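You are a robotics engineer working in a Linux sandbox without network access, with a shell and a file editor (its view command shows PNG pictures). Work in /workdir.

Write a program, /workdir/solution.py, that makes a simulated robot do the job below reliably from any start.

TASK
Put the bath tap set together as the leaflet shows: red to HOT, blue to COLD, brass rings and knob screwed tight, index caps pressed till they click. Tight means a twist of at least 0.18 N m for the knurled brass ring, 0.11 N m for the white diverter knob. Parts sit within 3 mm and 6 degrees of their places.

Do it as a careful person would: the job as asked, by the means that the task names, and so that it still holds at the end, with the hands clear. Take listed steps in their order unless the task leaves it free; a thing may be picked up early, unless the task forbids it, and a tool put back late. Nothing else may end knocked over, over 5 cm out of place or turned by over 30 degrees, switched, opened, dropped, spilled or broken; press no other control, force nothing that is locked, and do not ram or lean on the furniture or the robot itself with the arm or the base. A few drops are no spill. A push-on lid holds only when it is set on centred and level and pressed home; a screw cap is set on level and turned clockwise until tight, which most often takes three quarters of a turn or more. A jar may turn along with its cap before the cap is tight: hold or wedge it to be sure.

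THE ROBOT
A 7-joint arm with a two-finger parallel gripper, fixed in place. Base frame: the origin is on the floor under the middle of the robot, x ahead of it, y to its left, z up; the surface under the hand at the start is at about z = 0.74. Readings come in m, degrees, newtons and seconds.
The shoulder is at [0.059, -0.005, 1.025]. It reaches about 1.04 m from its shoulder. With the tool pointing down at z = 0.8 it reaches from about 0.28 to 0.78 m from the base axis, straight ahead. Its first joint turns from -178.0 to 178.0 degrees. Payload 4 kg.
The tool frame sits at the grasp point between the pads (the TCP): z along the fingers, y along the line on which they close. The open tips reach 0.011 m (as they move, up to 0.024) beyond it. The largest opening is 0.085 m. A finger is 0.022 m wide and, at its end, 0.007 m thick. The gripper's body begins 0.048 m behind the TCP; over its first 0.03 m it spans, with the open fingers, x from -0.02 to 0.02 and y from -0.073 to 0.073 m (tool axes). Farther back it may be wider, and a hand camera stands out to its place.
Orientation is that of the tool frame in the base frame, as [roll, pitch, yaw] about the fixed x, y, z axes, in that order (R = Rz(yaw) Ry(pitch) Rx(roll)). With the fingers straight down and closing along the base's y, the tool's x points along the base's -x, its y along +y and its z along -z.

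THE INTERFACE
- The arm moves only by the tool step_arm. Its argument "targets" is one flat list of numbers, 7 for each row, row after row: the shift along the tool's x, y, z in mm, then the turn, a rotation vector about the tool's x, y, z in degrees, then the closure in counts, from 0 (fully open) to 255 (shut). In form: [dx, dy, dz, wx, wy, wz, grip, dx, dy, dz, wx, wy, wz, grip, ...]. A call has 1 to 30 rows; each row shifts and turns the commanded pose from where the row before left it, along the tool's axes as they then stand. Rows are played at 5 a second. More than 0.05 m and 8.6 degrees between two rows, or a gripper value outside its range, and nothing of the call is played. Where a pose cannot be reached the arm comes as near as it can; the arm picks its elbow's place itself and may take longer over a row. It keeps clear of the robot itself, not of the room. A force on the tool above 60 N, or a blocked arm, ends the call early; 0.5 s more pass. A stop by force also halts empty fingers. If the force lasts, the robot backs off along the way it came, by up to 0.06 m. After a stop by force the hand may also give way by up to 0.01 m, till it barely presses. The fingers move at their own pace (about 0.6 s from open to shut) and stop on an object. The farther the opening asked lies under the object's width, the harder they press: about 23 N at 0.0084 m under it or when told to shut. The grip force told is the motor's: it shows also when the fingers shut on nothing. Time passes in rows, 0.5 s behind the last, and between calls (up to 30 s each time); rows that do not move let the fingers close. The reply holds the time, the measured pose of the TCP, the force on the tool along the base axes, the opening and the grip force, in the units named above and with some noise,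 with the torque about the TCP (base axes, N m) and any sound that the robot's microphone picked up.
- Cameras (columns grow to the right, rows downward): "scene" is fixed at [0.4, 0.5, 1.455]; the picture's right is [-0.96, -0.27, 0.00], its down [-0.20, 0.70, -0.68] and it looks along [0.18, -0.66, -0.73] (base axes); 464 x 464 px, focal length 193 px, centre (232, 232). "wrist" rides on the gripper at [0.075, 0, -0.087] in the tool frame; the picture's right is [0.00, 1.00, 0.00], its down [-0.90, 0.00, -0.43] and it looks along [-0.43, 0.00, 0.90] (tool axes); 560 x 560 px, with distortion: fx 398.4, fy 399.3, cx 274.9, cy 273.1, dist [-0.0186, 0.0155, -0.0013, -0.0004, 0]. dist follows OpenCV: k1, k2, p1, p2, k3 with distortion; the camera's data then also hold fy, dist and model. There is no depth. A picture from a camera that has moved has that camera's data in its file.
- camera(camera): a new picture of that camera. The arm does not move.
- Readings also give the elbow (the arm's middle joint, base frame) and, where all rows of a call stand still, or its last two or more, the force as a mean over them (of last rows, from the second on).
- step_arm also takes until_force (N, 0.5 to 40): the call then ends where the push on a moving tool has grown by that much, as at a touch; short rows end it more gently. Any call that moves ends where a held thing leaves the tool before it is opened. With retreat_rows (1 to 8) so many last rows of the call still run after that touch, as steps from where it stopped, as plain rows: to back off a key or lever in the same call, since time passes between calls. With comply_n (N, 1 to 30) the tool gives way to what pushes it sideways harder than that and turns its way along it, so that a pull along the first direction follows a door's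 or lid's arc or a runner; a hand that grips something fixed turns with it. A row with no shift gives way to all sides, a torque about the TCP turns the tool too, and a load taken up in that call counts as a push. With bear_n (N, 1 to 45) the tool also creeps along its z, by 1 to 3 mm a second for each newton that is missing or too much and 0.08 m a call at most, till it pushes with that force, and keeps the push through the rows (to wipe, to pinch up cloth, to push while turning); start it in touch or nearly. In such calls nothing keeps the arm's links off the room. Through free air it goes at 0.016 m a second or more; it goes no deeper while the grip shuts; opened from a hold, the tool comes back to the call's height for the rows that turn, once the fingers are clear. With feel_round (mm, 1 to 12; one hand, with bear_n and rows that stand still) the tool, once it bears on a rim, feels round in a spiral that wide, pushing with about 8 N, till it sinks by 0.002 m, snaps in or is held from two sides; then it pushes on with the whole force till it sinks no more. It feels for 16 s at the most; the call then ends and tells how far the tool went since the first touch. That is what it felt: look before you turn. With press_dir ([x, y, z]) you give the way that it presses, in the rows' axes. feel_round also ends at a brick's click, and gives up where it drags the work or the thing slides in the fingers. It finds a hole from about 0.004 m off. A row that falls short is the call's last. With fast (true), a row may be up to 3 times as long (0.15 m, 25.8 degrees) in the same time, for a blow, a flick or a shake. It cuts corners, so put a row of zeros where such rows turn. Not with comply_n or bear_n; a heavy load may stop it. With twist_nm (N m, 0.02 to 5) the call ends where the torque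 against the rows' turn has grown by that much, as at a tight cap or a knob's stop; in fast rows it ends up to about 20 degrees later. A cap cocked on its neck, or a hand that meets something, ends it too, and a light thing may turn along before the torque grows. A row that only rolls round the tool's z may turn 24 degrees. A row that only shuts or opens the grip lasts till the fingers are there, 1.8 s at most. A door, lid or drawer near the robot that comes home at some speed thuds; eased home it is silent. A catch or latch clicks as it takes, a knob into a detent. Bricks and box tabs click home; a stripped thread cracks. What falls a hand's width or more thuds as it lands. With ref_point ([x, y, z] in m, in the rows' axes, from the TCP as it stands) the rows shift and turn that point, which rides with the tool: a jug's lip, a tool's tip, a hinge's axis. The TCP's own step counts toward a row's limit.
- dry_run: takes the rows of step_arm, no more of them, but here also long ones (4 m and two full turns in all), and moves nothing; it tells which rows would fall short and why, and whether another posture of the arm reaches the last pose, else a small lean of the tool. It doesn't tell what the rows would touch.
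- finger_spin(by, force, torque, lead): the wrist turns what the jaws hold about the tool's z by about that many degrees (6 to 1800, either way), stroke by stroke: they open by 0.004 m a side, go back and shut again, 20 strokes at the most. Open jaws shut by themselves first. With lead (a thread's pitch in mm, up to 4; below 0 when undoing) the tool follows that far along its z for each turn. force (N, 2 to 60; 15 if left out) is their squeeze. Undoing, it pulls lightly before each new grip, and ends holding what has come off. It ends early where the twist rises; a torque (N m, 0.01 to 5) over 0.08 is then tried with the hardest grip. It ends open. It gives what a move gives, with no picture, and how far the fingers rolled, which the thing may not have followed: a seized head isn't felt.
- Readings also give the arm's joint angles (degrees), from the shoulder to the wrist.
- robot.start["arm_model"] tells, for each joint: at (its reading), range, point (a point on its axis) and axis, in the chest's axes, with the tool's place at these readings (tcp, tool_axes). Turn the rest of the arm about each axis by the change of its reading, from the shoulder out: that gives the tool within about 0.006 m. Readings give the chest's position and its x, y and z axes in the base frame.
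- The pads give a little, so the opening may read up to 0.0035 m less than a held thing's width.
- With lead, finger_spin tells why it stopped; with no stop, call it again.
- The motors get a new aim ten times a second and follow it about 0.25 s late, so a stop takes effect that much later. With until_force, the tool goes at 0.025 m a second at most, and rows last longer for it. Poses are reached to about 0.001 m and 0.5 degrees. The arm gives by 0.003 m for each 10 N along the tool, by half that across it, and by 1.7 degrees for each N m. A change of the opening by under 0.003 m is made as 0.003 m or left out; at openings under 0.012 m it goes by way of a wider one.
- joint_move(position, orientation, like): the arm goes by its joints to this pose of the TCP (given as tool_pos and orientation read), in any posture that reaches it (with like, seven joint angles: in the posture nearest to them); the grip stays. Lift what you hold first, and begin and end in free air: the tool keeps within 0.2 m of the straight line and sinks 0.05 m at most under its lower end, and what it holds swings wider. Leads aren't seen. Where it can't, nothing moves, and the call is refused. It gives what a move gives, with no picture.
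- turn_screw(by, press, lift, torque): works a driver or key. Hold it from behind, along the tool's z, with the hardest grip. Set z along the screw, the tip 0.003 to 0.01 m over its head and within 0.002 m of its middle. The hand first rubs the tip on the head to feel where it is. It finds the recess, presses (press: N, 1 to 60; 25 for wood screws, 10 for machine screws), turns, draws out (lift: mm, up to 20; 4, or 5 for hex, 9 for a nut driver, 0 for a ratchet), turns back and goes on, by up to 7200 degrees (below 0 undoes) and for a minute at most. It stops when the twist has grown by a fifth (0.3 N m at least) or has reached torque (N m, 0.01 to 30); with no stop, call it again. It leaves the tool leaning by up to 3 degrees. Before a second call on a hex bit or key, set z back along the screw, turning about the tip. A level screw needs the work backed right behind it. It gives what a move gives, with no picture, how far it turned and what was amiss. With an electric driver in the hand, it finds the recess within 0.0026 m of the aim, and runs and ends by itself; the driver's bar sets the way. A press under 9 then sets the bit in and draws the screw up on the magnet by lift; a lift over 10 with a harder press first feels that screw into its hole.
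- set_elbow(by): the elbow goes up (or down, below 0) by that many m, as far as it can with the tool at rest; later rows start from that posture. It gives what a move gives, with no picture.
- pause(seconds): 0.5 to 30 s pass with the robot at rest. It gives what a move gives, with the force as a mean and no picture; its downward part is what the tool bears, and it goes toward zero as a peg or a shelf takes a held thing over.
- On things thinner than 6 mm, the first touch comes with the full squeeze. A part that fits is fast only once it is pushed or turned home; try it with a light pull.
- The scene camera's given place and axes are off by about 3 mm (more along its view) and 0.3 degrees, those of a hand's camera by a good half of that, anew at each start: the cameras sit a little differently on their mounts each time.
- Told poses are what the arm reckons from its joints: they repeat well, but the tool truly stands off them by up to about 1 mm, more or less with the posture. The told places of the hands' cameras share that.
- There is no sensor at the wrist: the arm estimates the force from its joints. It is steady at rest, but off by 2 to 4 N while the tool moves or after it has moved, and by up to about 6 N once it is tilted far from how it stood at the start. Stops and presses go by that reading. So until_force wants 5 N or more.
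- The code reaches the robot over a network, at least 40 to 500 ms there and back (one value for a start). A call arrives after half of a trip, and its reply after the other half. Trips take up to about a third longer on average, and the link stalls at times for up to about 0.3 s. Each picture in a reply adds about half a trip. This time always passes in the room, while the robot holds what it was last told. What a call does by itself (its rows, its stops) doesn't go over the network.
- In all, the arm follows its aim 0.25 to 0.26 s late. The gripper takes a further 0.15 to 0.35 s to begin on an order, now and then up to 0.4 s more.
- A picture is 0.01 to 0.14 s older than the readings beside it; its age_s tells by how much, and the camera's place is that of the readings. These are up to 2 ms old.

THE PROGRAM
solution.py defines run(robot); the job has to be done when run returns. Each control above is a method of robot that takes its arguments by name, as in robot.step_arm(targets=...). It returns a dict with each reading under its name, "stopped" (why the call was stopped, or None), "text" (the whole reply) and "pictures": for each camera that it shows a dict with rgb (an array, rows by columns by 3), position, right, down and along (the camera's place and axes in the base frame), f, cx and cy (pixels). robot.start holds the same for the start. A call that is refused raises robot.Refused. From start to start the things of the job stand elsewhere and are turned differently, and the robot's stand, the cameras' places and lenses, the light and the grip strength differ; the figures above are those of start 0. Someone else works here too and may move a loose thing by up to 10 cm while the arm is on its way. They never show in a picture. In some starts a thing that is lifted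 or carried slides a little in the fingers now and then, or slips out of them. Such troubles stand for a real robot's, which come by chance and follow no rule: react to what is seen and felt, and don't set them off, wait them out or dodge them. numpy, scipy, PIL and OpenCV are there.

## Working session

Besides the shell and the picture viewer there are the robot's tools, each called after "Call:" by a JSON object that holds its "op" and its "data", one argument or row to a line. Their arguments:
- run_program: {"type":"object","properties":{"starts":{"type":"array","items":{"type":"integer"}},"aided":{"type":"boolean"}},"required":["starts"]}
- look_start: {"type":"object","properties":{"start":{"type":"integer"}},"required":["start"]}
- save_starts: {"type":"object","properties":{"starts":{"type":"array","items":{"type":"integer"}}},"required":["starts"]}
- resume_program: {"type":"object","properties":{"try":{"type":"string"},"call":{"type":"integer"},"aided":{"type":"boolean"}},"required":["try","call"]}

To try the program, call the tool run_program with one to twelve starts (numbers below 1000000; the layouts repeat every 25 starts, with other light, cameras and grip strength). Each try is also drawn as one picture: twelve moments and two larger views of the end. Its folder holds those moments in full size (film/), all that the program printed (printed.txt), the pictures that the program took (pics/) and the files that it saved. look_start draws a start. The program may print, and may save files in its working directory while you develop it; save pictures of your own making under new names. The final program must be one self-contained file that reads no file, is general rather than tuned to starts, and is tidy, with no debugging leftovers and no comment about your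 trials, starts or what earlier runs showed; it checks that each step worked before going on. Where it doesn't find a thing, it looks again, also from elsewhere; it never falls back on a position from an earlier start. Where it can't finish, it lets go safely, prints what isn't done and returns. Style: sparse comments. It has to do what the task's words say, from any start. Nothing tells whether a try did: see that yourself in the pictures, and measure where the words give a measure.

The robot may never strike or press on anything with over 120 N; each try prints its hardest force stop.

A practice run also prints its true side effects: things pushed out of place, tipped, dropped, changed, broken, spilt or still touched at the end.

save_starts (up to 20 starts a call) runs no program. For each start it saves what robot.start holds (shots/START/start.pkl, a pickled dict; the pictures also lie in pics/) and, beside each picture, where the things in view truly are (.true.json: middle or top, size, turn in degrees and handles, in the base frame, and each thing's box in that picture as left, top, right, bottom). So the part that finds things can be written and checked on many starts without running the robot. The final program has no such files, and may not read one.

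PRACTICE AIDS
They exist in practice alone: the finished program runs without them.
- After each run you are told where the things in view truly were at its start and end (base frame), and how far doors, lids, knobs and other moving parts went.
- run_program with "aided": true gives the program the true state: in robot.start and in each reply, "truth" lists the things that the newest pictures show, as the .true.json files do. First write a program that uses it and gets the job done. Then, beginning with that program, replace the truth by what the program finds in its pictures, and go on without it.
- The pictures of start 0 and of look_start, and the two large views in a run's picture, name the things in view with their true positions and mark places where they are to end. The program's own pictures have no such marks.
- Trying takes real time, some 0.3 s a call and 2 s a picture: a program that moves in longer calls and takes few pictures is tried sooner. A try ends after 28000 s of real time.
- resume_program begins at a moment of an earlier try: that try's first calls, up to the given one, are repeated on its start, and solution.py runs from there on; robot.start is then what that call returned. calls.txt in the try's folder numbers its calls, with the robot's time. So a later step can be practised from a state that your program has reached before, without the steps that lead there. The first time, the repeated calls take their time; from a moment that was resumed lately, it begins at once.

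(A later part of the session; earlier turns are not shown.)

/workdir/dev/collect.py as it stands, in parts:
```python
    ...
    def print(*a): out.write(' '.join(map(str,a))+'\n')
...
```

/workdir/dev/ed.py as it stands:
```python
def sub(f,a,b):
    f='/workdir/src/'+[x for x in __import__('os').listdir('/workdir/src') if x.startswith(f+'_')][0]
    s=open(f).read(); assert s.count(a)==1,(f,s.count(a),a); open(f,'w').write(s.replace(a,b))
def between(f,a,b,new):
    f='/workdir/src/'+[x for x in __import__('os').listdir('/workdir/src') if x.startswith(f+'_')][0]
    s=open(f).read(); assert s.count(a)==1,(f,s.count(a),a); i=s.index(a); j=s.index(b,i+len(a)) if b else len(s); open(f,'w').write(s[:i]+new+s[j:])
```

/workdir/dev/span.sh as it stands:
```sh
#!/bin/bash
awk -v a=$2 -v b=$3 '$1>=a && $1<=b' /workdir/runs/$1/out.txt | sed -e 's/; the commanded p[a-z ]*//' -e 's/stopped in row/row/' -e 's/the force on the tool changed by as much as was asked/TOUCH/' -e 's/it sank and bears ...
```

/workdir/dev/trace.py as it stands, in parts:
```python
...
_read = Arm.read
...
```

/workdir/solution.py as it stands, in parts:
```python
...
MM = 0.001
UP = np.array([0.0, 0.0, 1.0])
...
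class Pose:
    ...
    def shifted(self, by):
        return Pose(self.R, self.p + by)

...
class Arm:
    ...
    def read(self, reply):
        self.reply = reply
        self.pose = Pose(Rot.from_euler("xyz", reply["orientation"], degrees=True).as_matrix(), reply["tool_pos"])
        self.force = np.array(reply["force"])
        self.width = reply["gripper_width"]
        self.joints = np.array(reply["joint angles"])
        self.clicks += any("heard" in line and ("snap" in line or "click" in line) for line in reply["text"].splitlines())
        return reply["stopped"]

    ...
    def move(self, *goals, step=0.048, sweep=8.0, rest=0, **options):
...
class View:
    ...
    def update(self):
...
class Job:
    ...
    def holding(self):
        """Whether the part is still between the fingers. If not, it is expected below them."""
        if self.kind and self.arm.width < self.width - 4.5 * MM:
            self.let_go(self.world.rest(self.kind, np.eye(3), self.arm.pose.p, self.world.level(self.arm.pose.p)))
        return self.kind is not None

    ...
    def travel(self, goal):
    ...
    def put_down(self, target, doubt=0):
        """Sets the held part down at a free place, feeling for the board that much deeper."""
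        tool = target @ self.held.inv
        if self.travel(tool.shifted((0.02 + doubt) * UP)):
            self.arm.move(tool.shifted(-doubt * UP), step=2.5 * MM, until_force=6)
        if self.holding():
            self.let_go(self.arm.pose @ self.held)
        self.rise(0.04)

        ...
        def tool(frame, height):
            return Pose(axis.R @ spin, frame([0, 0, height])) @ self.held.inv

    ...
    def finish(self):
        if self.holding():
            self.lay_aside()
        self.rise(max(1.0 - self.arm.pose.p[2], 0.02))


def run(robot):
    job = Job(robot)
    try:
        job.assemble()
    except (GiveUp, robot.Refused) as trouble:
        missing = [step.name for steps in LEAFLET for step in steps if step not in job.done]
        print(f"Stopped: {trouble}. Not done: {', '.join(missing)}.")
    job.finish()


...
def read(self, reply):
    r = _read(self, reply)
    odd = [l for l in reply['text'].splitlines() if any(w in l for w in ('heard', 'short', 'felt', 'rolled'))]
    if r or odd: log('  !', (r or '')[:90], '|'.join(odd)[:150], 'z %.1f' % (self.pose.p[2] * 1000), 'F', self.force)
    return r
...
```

```bash
cd /workdir && cat src/g_plan.py; cat dev/build.sh; cat dev/trace.py; cat dev/verdict.py
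```

```text
# ---------------------------------------------------------------- planning

PLAY = 12 * MM
CAMERA = np.array([0.075, 0, -0.087])
DOWNWARD = np.diag([1.0, -1.0, -1.0])
Grip = namedtuple("Grip", "cost width pose")
Plan = namedtuple("Plan", "cost width pick held target")


@lru_cache(None)
def hand_points(width_mm):
    """Points on the hand, opened round a thing of that width and shut on it, and the margin that each needs."""
    pieces = hand_pieces(min(width_mm + round(PLAY / MM), 85))
    fine = [pieces[i].skin(6 * MM) for i in (0, 1, 5, 6)] + [hand_pieces(width_mm)[i].corners for i in (0, 5)]
    coarse = [piece.skin(16 * MM) for i, piece in enumerate(pieces) if i not in (0, 1, 5, 6)]
    fine, coarse = np.concatenate(fine), np.concatenate(coarse)
    return np.r_[fine, coarse], np.repeat([0, 6 * MM], [len(fine), len(coarse)])


def crowding(world, tool, width, ignore=None, wanted=6 * MM):
    """The cost of having the hand there; infinite where it would touch something."""
    points, margins = hand_points(round(width / MM))
    points = tool(points)
    gap = (world.gaps(points, ignore) - margins).min()
    if gap < 1.2 * MM:
        return np.inf
    return 4 * max(1 - gap / wanted, 0) ** 2 + min(max(0.01 - world.from_clutter(points).min(), 0) / 0.012, 5) ** 2


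def effort(tool):
    lean, cost = angle(tool.axis, -UP), strain(tool)
    return np.inf if lean > 62 or cost == np.inf else cost + (lean / 45) ** 2 + (posture(tool)[6] / 160) ** 2


@lru_cache(None)
def grips(kind, pitch):
    """Ways to hold the part with the fingers that many degrees off its axis, the firmest first."""
    R, found = turn([0, 1, 0], pitch) @ DOWNWARD, []
    for (radius, low, high), aside, depth in product(kind.bands, (0, -5, 5), np.arange(2, 19, 1.5)):
        tip = tip_depth(2 * radius)
        pose = Pose(R, (low + high) / 2 * UP - R @ [aside * MM, 0, tip - depth * MM])
        line = pose.local(np.linspace(low, high, 40)[:, None] * UP)
        on_pad = (np.abs(line[:, 0]) < 10 * MM) & (line[:, 2] < tip - 0.7 * MM) & (line[:, 2] > tip - 30 * MM)
        held, wanted = on_pad.mean() * (high - low), min(high - low, 14 * MM if radius > 5 * MM else 26 * MM)
        if held > 0.35 * wanted and pose.local(kind.points)[:, 2].min() > -0.044:
            found.append(Grip(6 * max(1 - held / wanted, 0) ** 2 + 0.1 * bool(aside) + depth / 60, 2 * radius, pose))
    return sorted(found, key=lambda grip: grip.cost)


def spun(kind, pose):
    """The part's pose turned about its own axis in all the ways that look the same."""
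    if not kind.period:
        level = np.cross(UP, pose.axis if abs(pose.axis[2]) < 0.999 else pose.p - SHOULDER)
        pose = pose @ Pose(turn(UP, azimuth(level @ pose.R) - 90))
    return [pose @ Pose(turn(UP, spin)) for spin in range(0, 360, kind.period or 15)]


def plan_move(world, part, targets, steepest=170, limit=60):
    """The cheapest way to take the part to one of the targets, which come as (cost, pose)."""
    kind, best = part.kind, Plan(limit, 0, None, None, None)
    targets = [(cost, pose) for cost, target in targets for pose in spun(kind, target)]
    places, picks = {}, []
    for pitch in range(-steepest, steepest + 1, 10):
        if grips(kind, pitch):
            sample = grips(kind, pitch)[0].pose
            sources = [(effort(pose @ sample), pose) for pose in spun(kind, part.pose)]
            if min(cost for cost, _ in sources) < limit:
                places[pitch] = sorted([(cost + effort(pose @ sample), pose) for cost, pose in targets],
                                       key=lambda place: place[0])[:10]
                picks += [(cost + abs(pitch) / 40, pitch, pose) for cost, pose in sources]
    for pick_cost, pitch, source in sorted(picks, key=lambda pick: pick[0] + places[pick[1]][0][0]):
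        misses = 0
        for grip in grips(kind, pitch):
            cost, pick = pick_cost + grip.cost, source @ grip.pose
            if cost + places[pitch][0][0] >= best.cost or misses > 5:
                break
            tips = np.concatenate([hand_pieces(round(grip.width / MM))[i].corners for i in (0, 5)])
            if world.gaps(pick(tips), part).min() < 4 * MM:
                continue
            if world.gaps((places[pitch][0][1] @ grip.pose)(tips), part).min() < 2 * MM:
                continue
            misses += 1
            cost += crowding(world, pick, grip.width, part)
            if cost + places[pitch][0][0] < best.cost:
                cost += crowding(world, pick.shifted(-0.03 * pick.axis), grip.width, part)
            for place_cost, target in places[pitch]:
                if cost + place_cost < best.cost:
                    total = cost + place_cost + crowding(world, target @ grip.pose, grip.width, part, 4 * MM)
                    if total < best.cost:
                        best = Plan(total, grip.width, pick, grip.pose.inv, target)
    return best if best.pick else None


def resting_places(world, kind, pose, ignore=None):
    """Free places on the board where the part can be put down: upright, or else on its side, or else as it lies."""
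    near, tilt = pose.p, angle(pose.axis, UP)
    spots = world.board(level_grid(0.27, 0.015))
    spots = spots[np.abs(world.board.local(spots)[:, 1]) < 0.08]
    things = [s.middle for s in world.loose if s is not ignore] + list(world.body(BODY.corners))
    room = np.linalg.norm((spots[:, None] - things)[..., :2], axis=2).min(1)
    room = np.minimum(room, BODY.distance(world.body.local(spots + 0.01 * UP)))
    reach = np.linalg.norm((spots - SHOULDER)[:, :2], axis=1)
    costs = (np.maximum(0.085 - room, 0) / 0.02) ** 2 + ((reach - 0.52) / 0.1) ** 2 + np.linalg.norm(spots - near, axis=1) / 0.15
    targets = []
    for _ in range(2):
        spot, cost = spots[costs.argmin()], costs.min()
        costs[np.linalg.norm(spots - spot, axis=1) < 0.08] = np.inf
        outward = azimuth(spot - SHOULDER)
        attitudes = [(0, turn(UP, outward + a)) for a in range(0, kind.period or 1, 30)]
        if tilt > 50:
            lean = np.degrees(np.arctan2(kind.foot, kind.shape.middle[2])) * 0.4
            attitudes += [(1, turn(heading(outward + a), lean)) for a in range(0, 360, 45)]
            attitudes += [(12 + extra, turn(heading(outward + a), side)) for a in (0, 180, 45, 135, 225, 315)
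                          for extra, side in ((6, 76), (0, 90), (6, 102)) if side <= 90 or 90 in kind.rests]
        if np.linalg.norm(spot - near) > 0.05:
            attitudes += [(32, turn(UP, a) @ pose.R) for a in range(0, 360, 30 if 20 < tilt < 160 or kind.period else 360)]
        targets += [(cost + extra, world.rest(kind, R, spot, BOARD_TOP + MM)) for extra, R in attitudes]
    return targets


def plan_fetch(world, part, step):
    """A plan for the part, and whether that leads straight to its seat."""
    plan = direct = plan_move(world, part, [(0, world.body @ Pose(p=(step.x, 0, step.rest)))], 20)
    if not direct or direct.cost > 4:
        places = resting_places(world, part.kind, part.pose, part)
        plan = plan_move(world, part, places, limit=direct.cost - 2 if direct else 90) or direct
    return plan, plan is direct


def ways_out(world, part):
    """Straight strokes, as (cost, stroke), along which the part can slide to a more open place."""
    skin, strokes = part.pose(part.kind.points), []
    tightest = min(world.gaps(skin, part).min(), 0) - MM
    for stroke in [length * heading(a) for length in (0.06, 0.025) for a in range(0, 360, 15)]:
        if all(world.gaps(skin + share * stroke, part).min() > tightest for share in np.linspace(0.1, 1, 7)):
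            end = part.middle + stroke
            room = min(BODY.distance(world.body.local(end)), world.from_clutter(end) + 0.02)
            off_board = BOARD.distance(world.board.local(end) * [1, 1, 0])
            strokes.append((((np.hypot(*end[:2]) - 0.58) / 0.15) ** 2 + (off_board - room) / 0.008, stroke))
    return strokes


def plan_push(world, part, tried):
    """A tool pose with the shut fingers behind the part, or else on top of it, and a stroke unlike those tried."""
    strokes = [(cost + 8 * sum(angle(stroke, other) < 25 for other in tried), stroke) for cost, stroke in ways_out(world, part)]
    heights = part.pose(part.kind.points)[:, 2]
    tips = np.concatenate([hand_pieces(0)[i].skin(6 * MM) for i in (0, 5)])
    leans, options = [(0, 0), *product((20, 40, 57), range(0, 360, 30))], []
    for (cost, stroke), (lean, way), yaw in product(sorted(strokes, key=lambda s: s[0])[:20], leans, range(0, 360, 90)):
        R = tool_axes(turn(heading(way), lean) @ -UP, azimuth(stroke) + yaw)
        points = tips @ R.T
        cost += effort(Pose(R, part.middle)) + lean / 30
        for extra, depth in ((0, 0.65 * np.ptp(heights)), (3, 4 * MM), (14, 0)) if cost < np.inf else ():
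            low = points[:, 2].min()
            touch = points[points[:, 2] < low + depth + MM].mean(0)
            options.append((cost + extra, Pose(R, (*(part.middle - touch)[:2], heights.max() - depth - low)), stroke, depth))
    best = 60, None
    for cost, tool, stroke, depth in sorted(options, key=lambda option: option[0]):
        if cost >= best[0]:
            break
        if crowding(world, tool, -PLAY, part) == np.inf:
            continue
        backs = -np.arange(0, 0.06, 1.5 * MM)[:, None] * unit(stroke) * (depth > 0)
        clear = part.kind.shape.distance(part.pose.local(tool(tips) + backs[:, None])).min(1) > 2 * MM
        tool = tool.shifted(backs[clear.argmax()])
        for shift, ignore in [(share * stroke, part) for share in (0, 0.3, 0.65, 1)] + [(-0.025 * tool.axis, None)]:
            if cost < best[0]:
                cost += crowding(world, tool.shifted(shift), -PLAY, ignore) / 2
        if cost < best[0]:
            best = cost, (tool if depth else tool.shifted(-2.5 * MM * UP), stroke)
    return best[1]


def plan_view(world, point, width, distances, apart=(), spins=(0, -45, 45, -90, 90), aims=None):
    """A tool pose that shows the point, from another side than the camera positions in `apart`."""
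    outward, options = azimuth(point - SHOULDER), []
    for spin, lean, (back, aside), distance in product(
            spins, (0, 12, 24, 36), aims or [*product((8, 20), (-21, 0, 21)), (34, 0)], distances):
        R = tool_axes(turn(heading(outward - 90), lean) @ -UP, outward + spin)
        sight = R @ unit([-np.tan(np.radians(back)), np.tan(np.radians(aside)), 1])
        tool = Pose(R, point - distance * sight - R @ CAMERA)
        cost = strain(tool) + (spin / 70) ** 2 + (lean / 30) ** 2 + (distance - distances[0]) / 0.04
        cost += ((angle(sight, -UP) - 27) / 12) ** 2 + sum(max(36 - angle(point - eye, sight), 0) ** 2 / 60 for eye in apart)
        options.append((cost, tool))
    best, ring = (np.inf, None), point + level_grid(0.015, 0.015)
    for cost, tool in sorted(options, key=lambda option: option[0]):
        if cost >= best[0]:
            break
        if world.body:
            cost += crowding(world, tool, width, wanted=0.03)
        if world.body and point[2] < 0.8:
            eye = world.body.local(tool(CAMERA))
            beyond = eye + 1.2 * (world.body.local(ring) - eye)
            cost += 14 * np.any([piece.blocks(beyond, eye) for piece in FITTINGS], 0).mean()
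        best = min(best, (cost, tool), key=lambda option: option[0])
    return best[1]


def plan_route(world, arm, goal, load):
    """Poses from the present one to the goal, raised as far as the hand and the points of its load need."""
    at, degrees = arm.between(arm.aim, goal, arm.joints[6])
    length = np.linalg.norm((goal.p - arm.aim.p)[:2])
    count = int(max(np.linalg.norm(goal.p - arm.aim.p) / 0.03, degrees / 7.5)) + 1
    poses = [at(i / count) for i in range(count + 1)]
    points, margins = hand_points(max(round((arm.width - PLAY) / MM), 0))
    points, margins = np.r_[points, load], np.r_[margins, np.zeros(len(load))]
    heights = []
    for pose in poses[1:-1]:
        for lift in np.arange(0, 0.25, 0.01):
            there = pose(points) + lift * UP
            if (world.gaps(there) - margins).min() > 0.016 and world.from_clutter(there).min() > -lift / 6:
                break
        heights.append(pose.p[2] + lift if lift else 0)
    needed = np.array([0, 0, *heights, 0, 0])
    needed = np.max([needed[:-2], needed[1:-1], needed[2:]], 0)
    steps = np.arange(count + 1)
    needed = (needed - np.abs(steps - steps[:, None]) * max(length / count, 0.012)).max(1)
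    raised = [pose.shifted(max(z - pose.p[2], 0) * UP) for pose, z in zip(poses, needed)]
    return [pose for i, pose in enumerate(raised) if 0 < i < count or pose.p[2] > poses[i].p[2]] + [goal]
#!/bin/bash
# build.sh [extra files]
cd /workdir; python3 - "$@" <<'EOP'
import sys,glob
open('solution.py','w').write('\n\n'.join(open(f).read() for f in sorted(glob.glob('src/*.py')))+''.join(open(f).read() for f in sys.argv[1:]))
EOP
python3 -m py_compile solution.py && wc -l solution.py; python3 -m pyflakes solution.py 2>/dev/null | head; mkdir -p bak; tar czf bak/src_$(date +%m%d_%H%M%S).tgz src dev/*.py; true


# ======== development trace
import time, pickle, traceback
OUT = open('out.txt', 'w', 1); SHOTS = []; JOB = [None]; DEPTH = [0]; TRUTH = {}
np.set_printoptions(precision=1, suppress=True, linewidth=200, floatmode='fixed')
def log(*a): OUT.write('%6.1f %s' % (JOB[0].arm.reply['time_s'] if JOB[0] and hasattr(JOB[0], 'arm') else 0, ' ' * DEPTH[0]) + ' '.join(map(str, a)) + '\n')
def show(x):
    if isinstance(x, Plan): return 'plan c%.1f pitch %.0f tip %.1f lean %.0f tilt %.0f' % (x.cost, angle(x.held.axis, -UP), x.held.local([0, 0, tip_depth(x.width)])[2] * 1000, angle(x.pick.axis, -UP), angle(x.target.axis, UP))
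    if isinstance(x, Sighting): return '%s %s tilt %.0f c%.2f e%.2f' % (x.kind.name, x.middle * 1000, x.tilt, x.colour, x.edge)
    if isinstance(x, Pose): return '%s t%.1f y%.1f' % (x.p * 1000, angle(x.axis, UP), azimuth(x.R[:, 0]))
    if isinstance(x, (Step, Kind)): return x.name
    if isinstance(x, (bool, np.bool_, str, type(None))): return str(x)
    return '.'
def hook(cls, name, enter=False, extra=None):
    old = getattr(cls, name)
    def new(self, *a, **k):
        if enter: log('>' + name, *[show(x) for x in a[:1]])
        DEPTH[0] += enter
        try: r = old(self, *a, **k)
        finally: DEPTH[0] -= enter
        e = extra(self, a, r) if extra else ''
        if e is not None: log(name, show(r), e)
        return r
    setattr(cls, name, new)
for n in ('fit_part', 'search', 'find_body', 'lay_aside', 'reseat', 'unscrew', 'put_down', 'square_handles', 'push'): hook(Job, n, True, lambda s, a, r: None)
hook(Job, 'survey', False, lambda s, a, r: 'mount %s body %s loose %d' % (s.lens.mount.offset(Pose()) * ([1e3] * 3 + [57] * 3), show(s.world.body), len(s.world.loose)))
for n in ('screw', 'press'): hook(Job, n)
KEYS = {RED_CARTRIDGE: 'red tap', BLUE_CARTRIDGE: 'blue tap', RING: 'ring', SHROUD: 'shroud', COLLAR: 'collar', KNOB: 'knob', HANDLE: 'handle', RED_CAP: 'red index', BLUE_CAP: 'blue index'}
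def truly(kind, middle):
    ts = [t for t in TRUTH.get('now') or [] if KEYS[kind] in t['name']]
    if not ts: return ''
    t = min(ts, key=lambda t: np.linalg.norm(middle - t['centre']))
    return 'TRUE d %s tilt %s yaw %s' % ((np.array(t['centre']) - middle) * 1000, t.get('tilt'), t.get('yaw'))
hook(Job, 'locate', False, lambda s, a, r: truly(r.kind, r.middle))
hook(Job, 'check', False, lambda s, a, r: truly(a[0].kind, s.world.body((r or Pose(p=(a[0].x, 0, a[0].home)))(a[0].kind.shape.middle))))
hook(Arm, 'grip', False, lambda s, a, r: 'asked %.1f got %.1f' % (a[0] * 1000, s.width * 1000) if abs(a[0] - s.width) > 0.002 and abs(s.width - a[0] - 0.009) > 0.0025 else None)
hook(Job, 'grasp', False, lambda s, a, r: 'w %.1f miss %s' % (s.arm.width * 1000, (s.arm.pose.p - a[1].p) * 1000))
hook(Job, 'lower', False, lambda s, a, r: s.held and 'foot %s rest %.1f F %s' % ((s.world.body.local((s.arm.pose @ s.held).p) - [a[0].x, 0, 0]) * 1000, a[0].rest * 1000, s.arm.force))
hook(Job, 'travel', False, lambda s, a, r: None if r else 'miss %s j %s' % (s.arm.pose.offset(a[0]) * ([1e3] * 3 + [57] * 3), s.arm.joints))
hook(Job, 'unwind', False, lambda s, a, r: s.arm.joints)
hook(World, 'still_shows', False, lambda s, a, r: None if r else truly(a[0].kind, a[0].middle)); hook(World, 'calibrate'); hook(World, 'find_body', False, lambda s, a, r: show(s.body))
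hook(World, 'track_body', False, lambda s, a, r: None if r else '')
hook(World, 'on_seat', False, lambda s, a, r: None if r and r.edge > 0.6 else '')
hook(World, 'in_hand', False, lambda s, a, r: 'change %s %s' % (r and r.offset(a[1]) * ([1e3] * 3 + [57] * 3), truly(a[0], (a[2].tool @ (r or a[1]))(a[0].shape.middle))))
hook(World, 'guide', False, lambda s, a, r: 'tip %s body %s' % ((s.body.local(r([0, 0, a[0].top])) - [a[0].x, 0, 0])[:2] * 1000, show(s.body)))
_pm = plan_move
def plan_move(*a, **k):
    r = _pm(*a, **k); log(show(r)); return r
_pd = plan_push
def plan_push(*a):
    r = _pd(*a); log('push plan', r and ('lean %.0f' % angle(r[0].axis, -UP), r[1] * 1000)); return r
_read = Arm.read
def read(self, reply):
    r = _read(self, reply)
    odd = [l for l in reply['text'].splitlines() if any(w in l for w in ('heard', 'short', 'felt', 'rolled'))]
    if r or odd: log('  !', (r or '')[:90], '|'.join(odd)[:150], 'z %.1f' % (self.pose.p[2] * 1000), 'F', self.force)
    return r
Arm.read = read
_pic = Job.picture
def picture(self):
    v = _pic(self); w = self.world
    SHOTS.append(dict(truth=TRUTH.get('now'), t=self.arm.reply['time_s'], tool=(v.tool.R, v.tool.p), w=v.opening, told=(v.told.R, v.told.p), scale=v.scale, centre=v.centre, dist=v.dist,
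        mount=(self.lens.mount.R, self.lens.mount.p), gain=self.lens.gain, board=(w.board.R, w.board.p), body=w.body and (w.body.R, w.body.p), bare=np.packbits(w.bare),
        held=self.kind and (self.kind.name, self.held.R, self.held.p), fitted=[(s.step.name, s.pose.R, s.pose.p) for s in w.fitted],
        loose=[(s.kind.name, s.pose.R, s.pose.p) for s in w.loose]))
    return v
Job.picture = picture
_init = Job.__init__
class Tap:
    def __init__(s, robot): s.robot = robot
    def __getattr__(s, n): return getattr(s.robot, n)
    def camera(s, **k):
        r = s.robot.camera(**k); TRUTH['now'] = r.get('truth'); return r
def init(self, robot): JOB[0] = self; _init(self, Tap(robot))
Job.__init__ = init
_run = run
def run(robot):
    try: _run(robot)
    except Exception: log(traceback.format_exc()); raise
    finally: log('end cpu %.0f' % time.process_time()); pickle.dump(SHOTS, open('shots.pkl', 'wb'))
"""verdict.py run: last measured foot heights minus home (mm), torque stops, snaps"""
import sys,glob,re
HOME={'cartridge':58,'ring':75,'shroud':72.1,'collar':78.4,'knob':94.4,'handle':103,'cap':127}
for d in sorted(glob.glob('/workdir/runs/%s_start*'%sys.argv[1]),key=lambda d:int(d.split('start')[-1])):
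    T=open(d+'/out.txt').read(); out=[]
    for b in T.split('>square')[0].split('>fit_part ')[1:]:
        k=[k for k in HOME if k in b.splitlines()[0]][0]; c=re.findall(r'check \[(.*?)\] t([\d.]+)',b)
        out.append('%s%+.1f/%.0f'%(k[:2],float(c[-1][0].split()[2])-HOME[k],float(c[-1][1])) if c else k+'?')
    print(d.split('start')[-1],' '.join(out),'tight',T.count('torque asked'),'snap',len(re.findall('heard.*snap|SANK.*snap|snap',T)),'crack',T.count('crack'))
```

```bash
cd /workdir && ls runs/023_start20 | head -20; ls runs/023_start20/film; head -c 1200 runs/023_start20/calls.txt; echo; grep -c . runs/023_start20/calls.txt; grep -i "finger_spin" runs/023_start20/calls.txt | cut -c1-260; cat runs/023_start20/printed.txt | head; du -sh runs; df -h /workdir | tail -1
```

```text
calls.txt
film
film.png
out.txt
pics
printed.txt
shots.pkl
solution.py
00_0s.png
01_33s.png
02_68s.png
03_109s.png
04_162s.png
05_233s.png
06_306s.png
07_536s.png
08_819s.png
09_1090s.png
10_1212s.png
11_1349s.png
1 0.1 s camera
2 8.1 s joint_move
3 11.8 s step_arm
4 12.0 s camera
5 14.9 s step_arm
6 15.1 s camera
7 17.2 s step_arm
8 17.4 s camera
9 19.6 s step_arm
10 19.8 s camera
11 21.9 s step_arm
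12 22.1 s camera
13 26.9 s step_arm
14 27.1 s camera
15 29.8 s step_arm
16 30.0 s camera
17 32.6 s step_arm
18 32.8 s camera
19 35.8 s step_arm
20 36.0 s camera
21 38.3 s step_arm
22 38.5 s camera
23 56.0 s step_arm
24 56.3 s camera
25 58.6 s step_arm
26 58.8 s camera
27 63.0 s step_arm
28 63.2 s camera
29 65.7 s step_arm
30 66.9 s step_arm
31 68.2 s step_arm
32 69.4 s step_arm
33 71.6 s step_arm
34 73.0 s step_arm
35 75.2 s step_arm
36 75.4 s camera
37 77.6 s step_arm
38 77.8 s camera
39 81.0 s step_arm
40 81.3 s camera
41 83.4 s step_arm
42 83.7 s camera
43 90.3 s step_arm
44 90.5 s camera
45 93.0 s step_arm
46 94.2 s step_arm
47 95.4 s step_arm
48 96.5 s step_arm
49 97.8 s step_arm
50 99.0 s step_arm
51 101.3 s step_arm
52 103.9 s step_arm
53 105.3 s step_arm
54 106.6 s step_arm
55 108.8 s step_arm
56 109.1 s camera
57 111.3 s step_arm
58 111.5 s camera
59 119.0 s step_arm
60 119.2 s camera
61 121.9 s step_arm
62 123.0 s step_arm
63 124.2 s step_arm
64 125.3 s step_arm
65 126.7 s step_arm
66 
502
158 370.9 s finger_spin
162 429.4 s finger_spin
166 449.9 s finger_spin
218 587.7 s finger_spin
222 646.0 s finger_spin
225 665.2 s finger_spin
341 966.3 s finger_spin
345 1023.6 s finger_spin
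349 1089.5 s finger_spin
2.2G	runs
/dev/vda        252G  3.7G   78G   5% /
```

```bash
cd /workdir && dev/span.sh 023_start18 660 760 | cut -c1-170; echo ......; dev/span.sh 023_start18 1096 1335 | cut -c1-170
```

```text
 666.5 check [0.7 0.4 78.3] t0.5 y0.0 
 666.5 >fit_part white knob
 666.5 >search .
 668.8 find_body True [668.1 94.1 750.0] t0.0 y-98.1
 670.9 find_body True [668.0 94.2 750.0] t0.0 y-98.2
 673.9 find_body True [669.1 93.9 750.0] t0.0 y-98.2
 677.6 find_body True [667.5 94.0 750.0] t0.0 y-98.2
 683.7 find_body True [668.8 93.3 750.0] t0.0 y-98.5
 688.9 find_body True [666.6 93.6 750.0] t0.0 y-98.1
 695.1 find_body True [667.6 94.6 750.0] t0.0 y-98.2
 698.0 find_body True [666.5 93.9 750.0] t0.0 y-98.2
 704.5 find_body True [666.6 94.7 750.0] t0.0 y-98.0
 708.0 find_body True [666.0 93.8 750.0] t0.0 y-97.9
 713.0 find_body True [668.5 93.0 750.0] t0.0 y-98.2
 716.6 find_body True [667.9 93.2 750.0] t0.0 y-98.4
 722.1 find_body True [668.3 94.9 750.0] t0.0 y-98.2
 730.2 locate white knob [457.8 -160.1 753.9] tilt 89 c0.48 e0.76 
 730.2 None
 730.2 plan c5.9 pitch 70 tip 8.4 lean 24 tilt 14
 750.0 grasp True w 27.6 miss [-0.1 0.0 0.4]
 751.2 >put_down [521.5 -159.4 753.3] t14.5 y-153.8
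......
1096.8 on_seat cross handle [656.9 19.8 865.2] tilt 1 c0.85 e0.59 
1096.8 check [74.9 0.2 103.2] t0.8 y-0.3 
1096.8 >fit_part red index cap (HOT)
1102.2 locate red index cap [719.4 445.6 746.2] tilt 180 c0.82 e0.77 
1102.2 None
1102.2 plan c21.5 pitch 130 tip 2.7 lean 50 tilt 90
1115.4 grasp True w 20.8 miss [0.0 -0.1 -0.0]
1116.3 >put_down [591.1 296.0 761.4] t90.0 y-159.2
1135.1 locate red index cap [597.3 314.5 756.2] tilt 180 c0.91 e0.74 
1135.1 None
1135.1 plan c20.7 pitch 130 tip 2.7 lean 50 tilt 90
1147.8 grasp True w 20.8 miss [-0.3 -0.0 -1.0]
1148.8 >put_down [591.1 296.0 761.4] t90.0 y-159.2
1167.1 locate red index cap [590.2 302.6 760.4] tilt 89 c0.95 e0.78 
1167.1 None
1167.1 plan c6.0 pitch 70 tip 9.3 lean 19 tilt 24
1179.3 grasp True w 20.8 miss [0.5 -0.4 -0.0]
1180.3 >put_down [590.3 302.6 755.2] t23.8 y-31.8
1198.0 locate red index cap [588.9 305.6 756.2] tilt 0 c0.93 e0.77 
1198.0 plan c0.6 pitch 0 tip 1.8 lean 0 tilt 0
1205.9 grasp True w 20.4 miss [0.0 0.1 0.8]
1210.8 in_hand [-0.3 0.0 -0.0 -0.0 -0.0 -0.0] 
1210.8 guide [678.0 168.7 750.0] t0.4 y-98.1 tip [0.4 -0.1]
1217.0 lower True foot [0.5 -0.6 128.2] rest 128.0 F [-1.2 -0.4 4.8]
1222.8 check [-74.8 -0.4 128.4] t0.9 y0.2 
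1226.0 ! heard: snap z 917.1 F [-2.0 -1.2 1.9]
1230.2 press True 
1233.7 check [-74.6 -0.7 127.3] t1.2 y-0.0 
1233.7 >fit_part blue index cap (COLD)
1240.3 >search .
1243.4 find_body True [666.2 94.5 750.0] t0.0 y-98.3
1248.7 locate blue index cap [723.2 -197.8 750.9] tilt 35 c0.94 e0.83 
1248.7 None
1248.7 plan c17.3 pitch 50 tip 6.8 lean 15 tilt 0
1258.5 grasp True w 20.4 miss [-0.2 -0.3 0.1]
1259.5 >put_down [651.8 -116.3 751.0] t0.0 y63.9
1275.8 locate blue index cap [650.3 -119.3 756.1] tilt 0 c0.95 e0.78 
1275.8 plan c0.6 pitch 0 tip 1.8 lean 0 tilt 0
1287.5 grasp True w 20.8 miss [-0.0 -0.2 -0.1]
1292.5 in_hand [0.1 -0.0 0.4 -0.0 0.1 0.0] 
1292.5 guide [657.0 20.2 750.0] t0.3 y-98.1 tip [0.3 0.1]
1298.1 ! row 6: TOUCH909.8 F [-1.7 0.0 1.9]
1301.7 ! row 4: SANK904.4 F [-2.7 0.0 3.0]
1301.7 lower True foot [0.4 -0.4 128.1] rest 128.0 F [-2.7 0.0 3.0]
1307.6 check [74.8 -0.7 128.0] t1.2 y0.0 
1316.1 ! heard: snap z 914.1 F [-5.5 0.5 18.0]
1317.3 press True 
1321.1 check [75.1 -1.0 126.8] t1.7 y0.0 
1321.1 >square_handles
1324.7 check [-74.1 -1.3 103.6] t1.7 y0.2 
1330.0 on_seat cross handle [657.0 19.7 864.4] tilt 2 c0.87 e0.60 
1330.0 check [74.9 0.1 102.4] t1.6 y-0.3 
1331.4 end cpu 162
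```

```bash
cd /workdir && for d in runs/021_start*; do echo $d; awk '/>fit_part brass ring/{f=1} />fit_part chrome/{f=0} f&&/ check /' $d/out.txt | cut -c1-140; done; cat dev/odd.py
```

```text
runs/021_start0
 235.7  check [-74.9   0.0  81.2] t0.6 y-0.0 TRUE d [-0.5 -0.6  0.2] tilt 0 yaw 52.0
 379.4  check [-75.1   0.7  75.4] t2.3 y-0.1 TRUE d [-0.6 -0.9 -0.1] tilt 0 yaw 46.0
 445.4  check [74.9  0.6 81.5] t3.2 y-0.1 TRUE d [-0.3 -0.4 -0.1] tilt 0 yaw -113.0
 589.3  check [74.8  0.6 75.6] t3.1 y0.1 TRUE d [-0.5 -0.3 -0.2] tilt 0 yaw -119.0
runs/021_start11
 196.4  check [-74.9  -0.4  80.6] t1.9 y-0.8 TRUE d [0.9 0.7 0.8] tilt 0 yaw -51.0
 335.9  check [-74.9   0.0  75.1] t0.7 y0.0 TRUE d [0.8 1.0 0.3] tilt 0 yaw -60.0
 376.4  check [75.1 -0.8 80.5] t1.6 y-0.1 TRUE d [0.3 0.1 0.9] tilt 0 yaw 26.0
 518.1  check [75.2 -0.5 74.9] t1.1 y-0.4 TRUE d [0.2 0.4 0.4] tilt 0 yaw 19.0
runs/021_start2
 184.9  check [-75.0  -0.3  81.0] t2.0 y0.1 TRUE d [-0.4 -0.0  0.3] tilt 0 yaw 84.0
 327.4  check [-75.2  -0.2  74.5] t3.1 y-0.1 TRUE d [-0.0 -0.1  0.9] tilt 0 yaw 77.0
 388.3  check [74.7 -0.4 81.6] t2.5 y0.0 TRUE d [ 0.3  0.6 -0.2] tilt 0 yaw -16.0
 528.5  check [74.4 -0.2 75.7] t3.1 y-0.1 TRUE d [ 0.3  0.4 -0.3] tilt 0 yaw -26.0
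runs/021_start33
 195.9  check [-75.0   0.1  81.4] t0.1 y0.0 TRUE d [-0.1 -0.3 -0.0] tilt 0 yaw 58.0
 348.2  check [-75.1   0.1  75.0] t0.3 y0.1 TRUE d [-0.1 -0.2  0.3] tilt 0 yaw 50.0
 390.2  check [74.9 -0.1 80.8] t0.3 y0.1 TRUE d [0.4 0.4 0.5] tilt 0 yaw -154.0
 537.3  check [74.8  0.7 75.6] t3.4 y-0.0 TRUE d [ 0.3  0.4 -0.2] tilt 0 yaw 168.0
runs/021_start5
 243.5  check [-75.0   0.3  81.1] t1.6 y0.1 TRUE d [-0.7 -0.6  0.3] tilt 0 yaw -100.0
 388.5  check [-75.3   0.3  74.7] t2.2 y0.1 TRUE d [-0.8  0.2  0.7] tilt 0 yaw -107.0
 494.8  check [74.8  0.3 80.8] t1.9 y0.8 TRUE d [-0.3  0.0  0.6] tilt 0 yaw 165.0
 647.0  check [74.7  0.3 75.7] t1.6 y-0.3 TRUE d [-0.4 -0.0 -0.4] tilt 0 yaw 158.0
runs/021_start9
 199.5  check [-75.4  -0.3  81.4] t2.9 y0.5 TRUE d [ 0.2  0.4 -0.0] tilt 0 yaw 100.0
 340.8  check [-75.6  -0.3  75.2] t3.1 y0.0 TRUE d [0.2 0.4 0.2] tilt 0 yaw 90.0
 433.6  check [74.5 -0.1 81.2] t3.1 y0.3 TRUE d [-0.1  0.0  0.2] tilt 0 yaw 80.0
 575.1  check [74.3 -0.0 75.4] t2.8 y0.5 TRUE d [-0.3  0.8 -0.1] tilt 0 yaw 74.0
"""odd.py run-prefix [starts]: prints the fit_part blocks that were not plain"""
import sys,glob,re
full='-v' in sys.argv; args=[a for a in sys.argv[1:] if a!='-v']
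for d in sorted(glob.glob('/workdir/runs/%s_start*'%args[0]),key=lambda d:int(d.split('start')[-1])):
    n=d.split('start')[-1]
    if args[1:] and n not in args[1:]: continue
    L=open(d+'/out.txt').read().splitlines(); blocks=[[]]
    for l in L:
        if re.match(r'\s*[\d.]+ >',l): blocks.append([])
        blocks[-1].append(l)
    print('==',n,L[-1].strip(),'|',open(d+'/printed.txt').read().strip()[:60])
    for b in blocks:
        t='\n'.join(b); ev=[]
        for l in b:
            for key,tag in (('>search','search'),('>lay_aside','aside'),('>reseat','reseat'),('>unscrew','unscrew'),('left the tool','DROP'),('grasp False','graspX'),('lower False','lowerX'),('check None','checkX'),('still_shows False','moved'),('in_hand None','handX'),('screw False','screwX'),('press False','pressX'),('track_body False','trackX'),('>find_body','findbody'),('calibrate False','calX'),('above 60','FORCE'),('over 60','FORCE'),('blocked','BLOCKED'),('crack','CRACK'),('thud','thud'),('Traceback','EXC'),('travel False','travelX'),('>push','push'),('CHAOS','chaos'),('  >put_down','put')):
                if key in l: ev.append(tag)
        if ev or t.count(' locate ')>1: print('  ',b[0].strip().replace('>fit_part ','')[:34],'loc',t.count(' locate '),' '.join(ev).replace('aside put','aside')[:230])
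```

```bash
cd /workdir && grep -n "grasp False" -B3 -A4 runs/022_start16/out.txt | cut -c1-170; grep -h "torque asked" runs/023_start2[0-2]/out.txt | cut -c1-260
```

```text
43- 368.6 >fit_part brass ring (COLD)
44- 375.6  locate brass ring [ 656.4 -233.7  760.6] tilt 0 c0.85 e0.69 
45- 375.6  plan c0.1 pitch 0 tip 7.0 lean 0 tilt 0
46: 391.1  grasp False w 53.2 miss [ 0.3  0.2 45.2]
47- 401.4  locate brass ring [ 649.2 -156.5  760.6] tilt 0 c0.83 e0.67 
48- 401.4  plan c0.1 pitch 0 tip 7.0 lean 0 tilt 0
49- 416.9  grasp True w 40.0 miss [-0.1  0.1 -0.2]
50- 421.9  in_hand [-0.8  0.2 29.4] t179.4 y0.0 change [-0.8  0.2  0.1 -0.0 -0.6  0.0] 
 449.9    ! the twist at the wrist rose to the torque asked for fingers rolled: 2.0 z 858.5 F [ 0.3 -1.1  0.9]
 665.2    ! the twist at the wrist rose to the torque asked for fingers rolled: 1.0 z 849.5 F [0.6 0.1 0.5]
1089.5    ! the twist at the wrist rose to the torque asked for fingers rolled: 682.0 z 871.9 F [ 0.3 -0.9  0.1]
 366.1    ! the twist at the wrist rose to the torque asked for fingers rolled: 1.0 z 856.4 F [-1.0 -1.7  0.6]
 563.8    ! the twist at the wrist rose to the torque asked for fingers rolled: 1.0 z 857.3 F [-0.9 -0.6  1.4]
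 959.0    ! the twist at the wrist rose to the torque asked for fingers rolled: 2.0 z 874.3 F [0.1 0.6 0.8]
 319.8    ! the twist at the wrist rose to the torque asked for fingers rolled: 2.0 z 856.1 F [0.0 0.9 0.1]
 514.8    ! the twist at the wrist rose to the torque asked for fingers rolled: 1.0 z 857.3 F [-0.4 -0.3 -0.9]
 885.0    ! the twist at the wrist rose to the torque asked for fingers rolled: 682.0 z 875.4 F [-1.6 -0.4 -1.3]
```

```bash
cd /workdir && dev/span.sh 023_start20 300 456 | cut -c1-200; dev/span.sh 023_start20 900 1095 | cut -c1-200; cat runs/023_start20/../023_start20/printed.txt; ls runs/023_start20/pics | tail -4
```

```text
 307.7 ! row 2: TOUCH865.5 F [1.5 2.2 0.7]
 307.7 lower True foot [1.4 -0.5 83.4] rest 81.0 F [1.5 2.2 0.7]
 314.6 check [75.5 0.4 81.2] t2.2 y1.1 
 370.9 ! fingers rolled: 720.0 z 862.1 F [-1.0 -0.7 0.8]
 429.4 ! fingers rolled: 720.0 z 859.0 F [0.4 -1.4 -0.6]
 449.9 ! the twist at the wrist rose to the torque asked for fingers rolled: 2.0 z 858.5 F [0.3 -1.1 0.9]
 451.4 screw True 
 455.4 check [75.5 0.3 75.3] t1.7 y1.4 
 455.4 >fit_part brass ring (HOT)
 904.6 lower True foot [-0.4 -0.3 100.0] rest 100.0 F [-1.5 -1.2 2.1]
 911.2 check [0.1 0.5 99.9] t1.4 y0.4 
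 966.3 ! fingers rolled: 720.0 z 876.1 F [0.1 -1.1 0.2]
1023.6 ! fingers rolled: 720.0 z 873.9 F [0.9 0.0 -0.1]
1089.5 ! the twist at the wrist rose to the torque asked for fingers rolled: 682.0 z 871.9 F [0.3 -0.9 0.1]
1090.9 screw True 
550_wrist.json
550_wrist.png
553_wrist.json
553_wrist.png
```

```bash
cd /workdir && dev/build.sh >/dev/null && python3 - <<'EOF'
import ast,collections,re
src=open('solution.py').read(); t=ast.parse(src)
defs=set(); loads=collections.Counter()
for n in ast.walk(t):
    if isinstance(n,(ast.FunctionDef,ast.ClassDef)): defs.add(n.name)
    if isinstance(n,ast.Attribute):
        (defs.add(n.attr) if isinstance(n.ctx,ast.Store) else loads.update([n.attr]))
    if isinstance(n,ast.Name):
        (defs.add(n.id) if isinstance(n.ctx,ast.Store) else loads.update([n.id]))
print('never loaded:',[d for d in defs if not loads[d]])
attr_store={n.attr for n in ast.walk(t) if isinstance(n,ast.Attribute) and isinstance(n.ctx,ast.Store)}
attr_load={n.attr for n in ast.walk(t) if isinstance(n,ast.Attribute) and isinstance(n.ctx,ast.Load)}
print('attrs stored only:',attr_store-attr_load)
for f in ast.walk(t):
    if isinstance(f,ast.FunctionDef):
        used={n.id for n in ast.walk(f) if isinstance(n,ast.Name) and isinstance(n.ctx,ast.Load)}
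        st={n.id for n in ast.walk(f) if isinstance(n,ast.Name) and isinstance(n.ctx,ast.Store)}
        un=[a.arg for a in f.args.args+f.args.kwonlyargs if a.arg not in used and a.arg!='self']+[s for s in st-used if s!='_']
        if un: print(f.name,'unused',un)
print('max line',max(map(len,src.splitlines())), sum(len(l)>120 for l in src.splitlines()))
print([l.strip() for l in src.splitlines() if '#' in l and '---' not in l])
EOF
```

```text
never loaded: ['run', '_', '__init__', '__call__', '__matmul__']
attrs stored only: {'reply', 'force'}
edges unused ['eye']
max line 132 19
['# A ray meets a band of the surface where t = t0 + t1 * s, with s running along the band.', '# -- the board, the body and what stands around them', "# Brown that doesn't join up with the table is print on the leaflet.", '# -- the loose parts', '# -- parts on the body and in the hand', '# -- room to move', '# -- moving and looking', '# -- finding things', '# -- picking and placing', '# -- making things fast']
```

```bash
cd /workdir && python3 - <<'EOF'
exec(open('dev/ed.py').read())
sub('c','''        self.reply = reply
''','')
sub('c','''        self.force = np.array(reply["force"])
''','')
sub('h','''        if self.travel(tool.shifted((0.02 + doubt) * UP)):
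            self.arm.move(tool.shifted(-doubt * UP), step=2.5 * MM, until_force=6)
''','''        self.travel(tool.shifted((0.02 + doubt) * UP))
        if self.holding():
            self.arm.move(tool.shifted(-doubt * UP), step=2.5 * MM, until_force=6)
''')
sub('h','''        if self.kind and self.arm.width < self.width - 4.5 * MM:
''','''        if self.kind and self.arm.width < self.width - 4.5 * MM:
            print(f"The {self.kind.name} slipped out of the fingers.")
''')
sub('h','''{', '.join(missing)}.")
    job.finish()''','''{', '.join(missing)}.")
    finally:
        job.finish()''')
s=open('dev/trace.py').read()
s=s.replace("    r = _read(self, reply)\n","    self.reply = reply; self.force = np.array(reply['force']); r = _read(self, reply)\n")
open('dev/trace.py','w').write(s)
EOF
dev/build.sh; tail -14 solution.py; awk 'length>120{print FILENAME": "FNR": "$0}' src/*.py
```

```text
1837 solution.py
        if self.holding():
            self.lay_aside()
        self.rise(max(1.0 - self.arm.pose.p[2], 0.02))


def run(robot):
    job = Job(robot)
    try:
        job.assemble()
    except (GiveUp, robot.Refused) as trouble:
        missing = [step.name for steps in LEAFLET for step in steps if step not in job.done]
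        print(f"Stopped: {trouble}. Not done: {', '.join(missing)}.")
    finally:
        job.finish()
src/c_arm.py: 52:         self.clicks += any("heard" in line and ("snap" in line or "click" in line) for line in reply["text"].splitlines())
src/d_things.py: 9:     *[Turned([(0, 26), (30, 26), (25.05, 31.5), (25.05, 72.1), (17.4, 72.1), (17.4, 84), (13.8, 84), (13.8, 58), (0, 58)],
src/d_things.py: 17: PLINTH_SIDES = [Box(x, y, (0, 21)) for s in (-1, 1) for x, y in (((-125, 125), (48 * s, 50 * s)), ((123 * s, 125 * s), (-50, 50)))]
src/d_things.py: 26:     def __init__(self, name, shape, colours, bands, foot, tips, rests=(0, 90, 180), period=0, push=0, follows_stem=False):
src/d_things.py: 38:     return Kind(f"{colour} cartridge", Shape(rod(12.5, 0, 35.7), *STEM.pieces), {colour: 1, "brass": 0.6, "white": -0.3},
src/d_things.py: 67:             Shape(Turned([(3.25, 0), (9.1, 0), (13.95, 7.7), (13.95, 20.6), (9.1, 24.9), (0, 25), (0, 12), (3.25, 12)], crease=52)),
src/f_world.py: 3: STOCK = {RED_CARTRIDGE: 1, BLUE_CARTRIDGE: 1, RING: 2, SHROUD: 2, COLLAR: 1, KNOB: 1, HANDLE: 2, RED_CAP: 1, BLUE_CAP: 1}
src/f_world.py: 195:         """Fits the part closely. Its score counts how likely it is to lie so, and whether its bore shows if it should."""
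src/f_world.py: 241:                     found.append(self.refine(kind, found[-1].pose.turned(turn(UP, 180), found[-1].middle), level, flat, views))
src/f_world.py: 317:         seen, length = outline(part.kind.shape, place(fit(part.kind.shape, views, place, [MM, MM, 0.02], [5, 3])), views)
src/f_world.py: 331:         guess = best_shift(kind, [seat @ Pose(turn(UP, spin)) for spin in range(0, kind.period or 1, 15)], shifts, views)[1]
src/g_plan.py: 103:     costs = (np.maximum(0.085 - room, 0) / 0.02) ** 2 + ((reach - 0.52) / 0.1) ** 2 + np.linalg.norm(spots - near, axis=1) / 0.15
src/g_plan.py: 116:             attitudes += [(32, turn(UP, a) @ pose.R) for a in range(0, 360, 30 if 20 < tilt < 160 or kind.period else 360)]
src/g_plan.py: 145:     strokes = [(cost + 8 * sum(angle(stroke, other) < 25 for other in tried), stroke) for cost, stroke in ways_out(world, part)]
src/g_plan.py: 156:             options.append((cost + extra, Pose(R, (*(part.middle - touch)[:2], heights.max() - depth - low)), stroke, depth))
src/g_plan.py: 183:         cost += ((angle(sight, -UP) - 27) / 12) ** 2 + sum(max(36 - angle(point - eye, sight), 0) ** 2 / 60 for eye in apart)
src/h_job.py: 152:                 yield from sorted((p.middle for p in world.loose if p.kind is kind), key=lambda p: np.linalg.norm(p - seat))
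src/h_job.py: 267:         targets = sorted([(cost + effort(pose @ self.held.inv), pose) for cost, pose in targets], key=lambda t: t[0])[:30]
src/h_job.py: 361:         for part, grip in product(spun(kind, self.world.body @ Pose(turn(UP, azimuth(pose.R[:, 0])), pose.p)), grips(kind, 0)):
```

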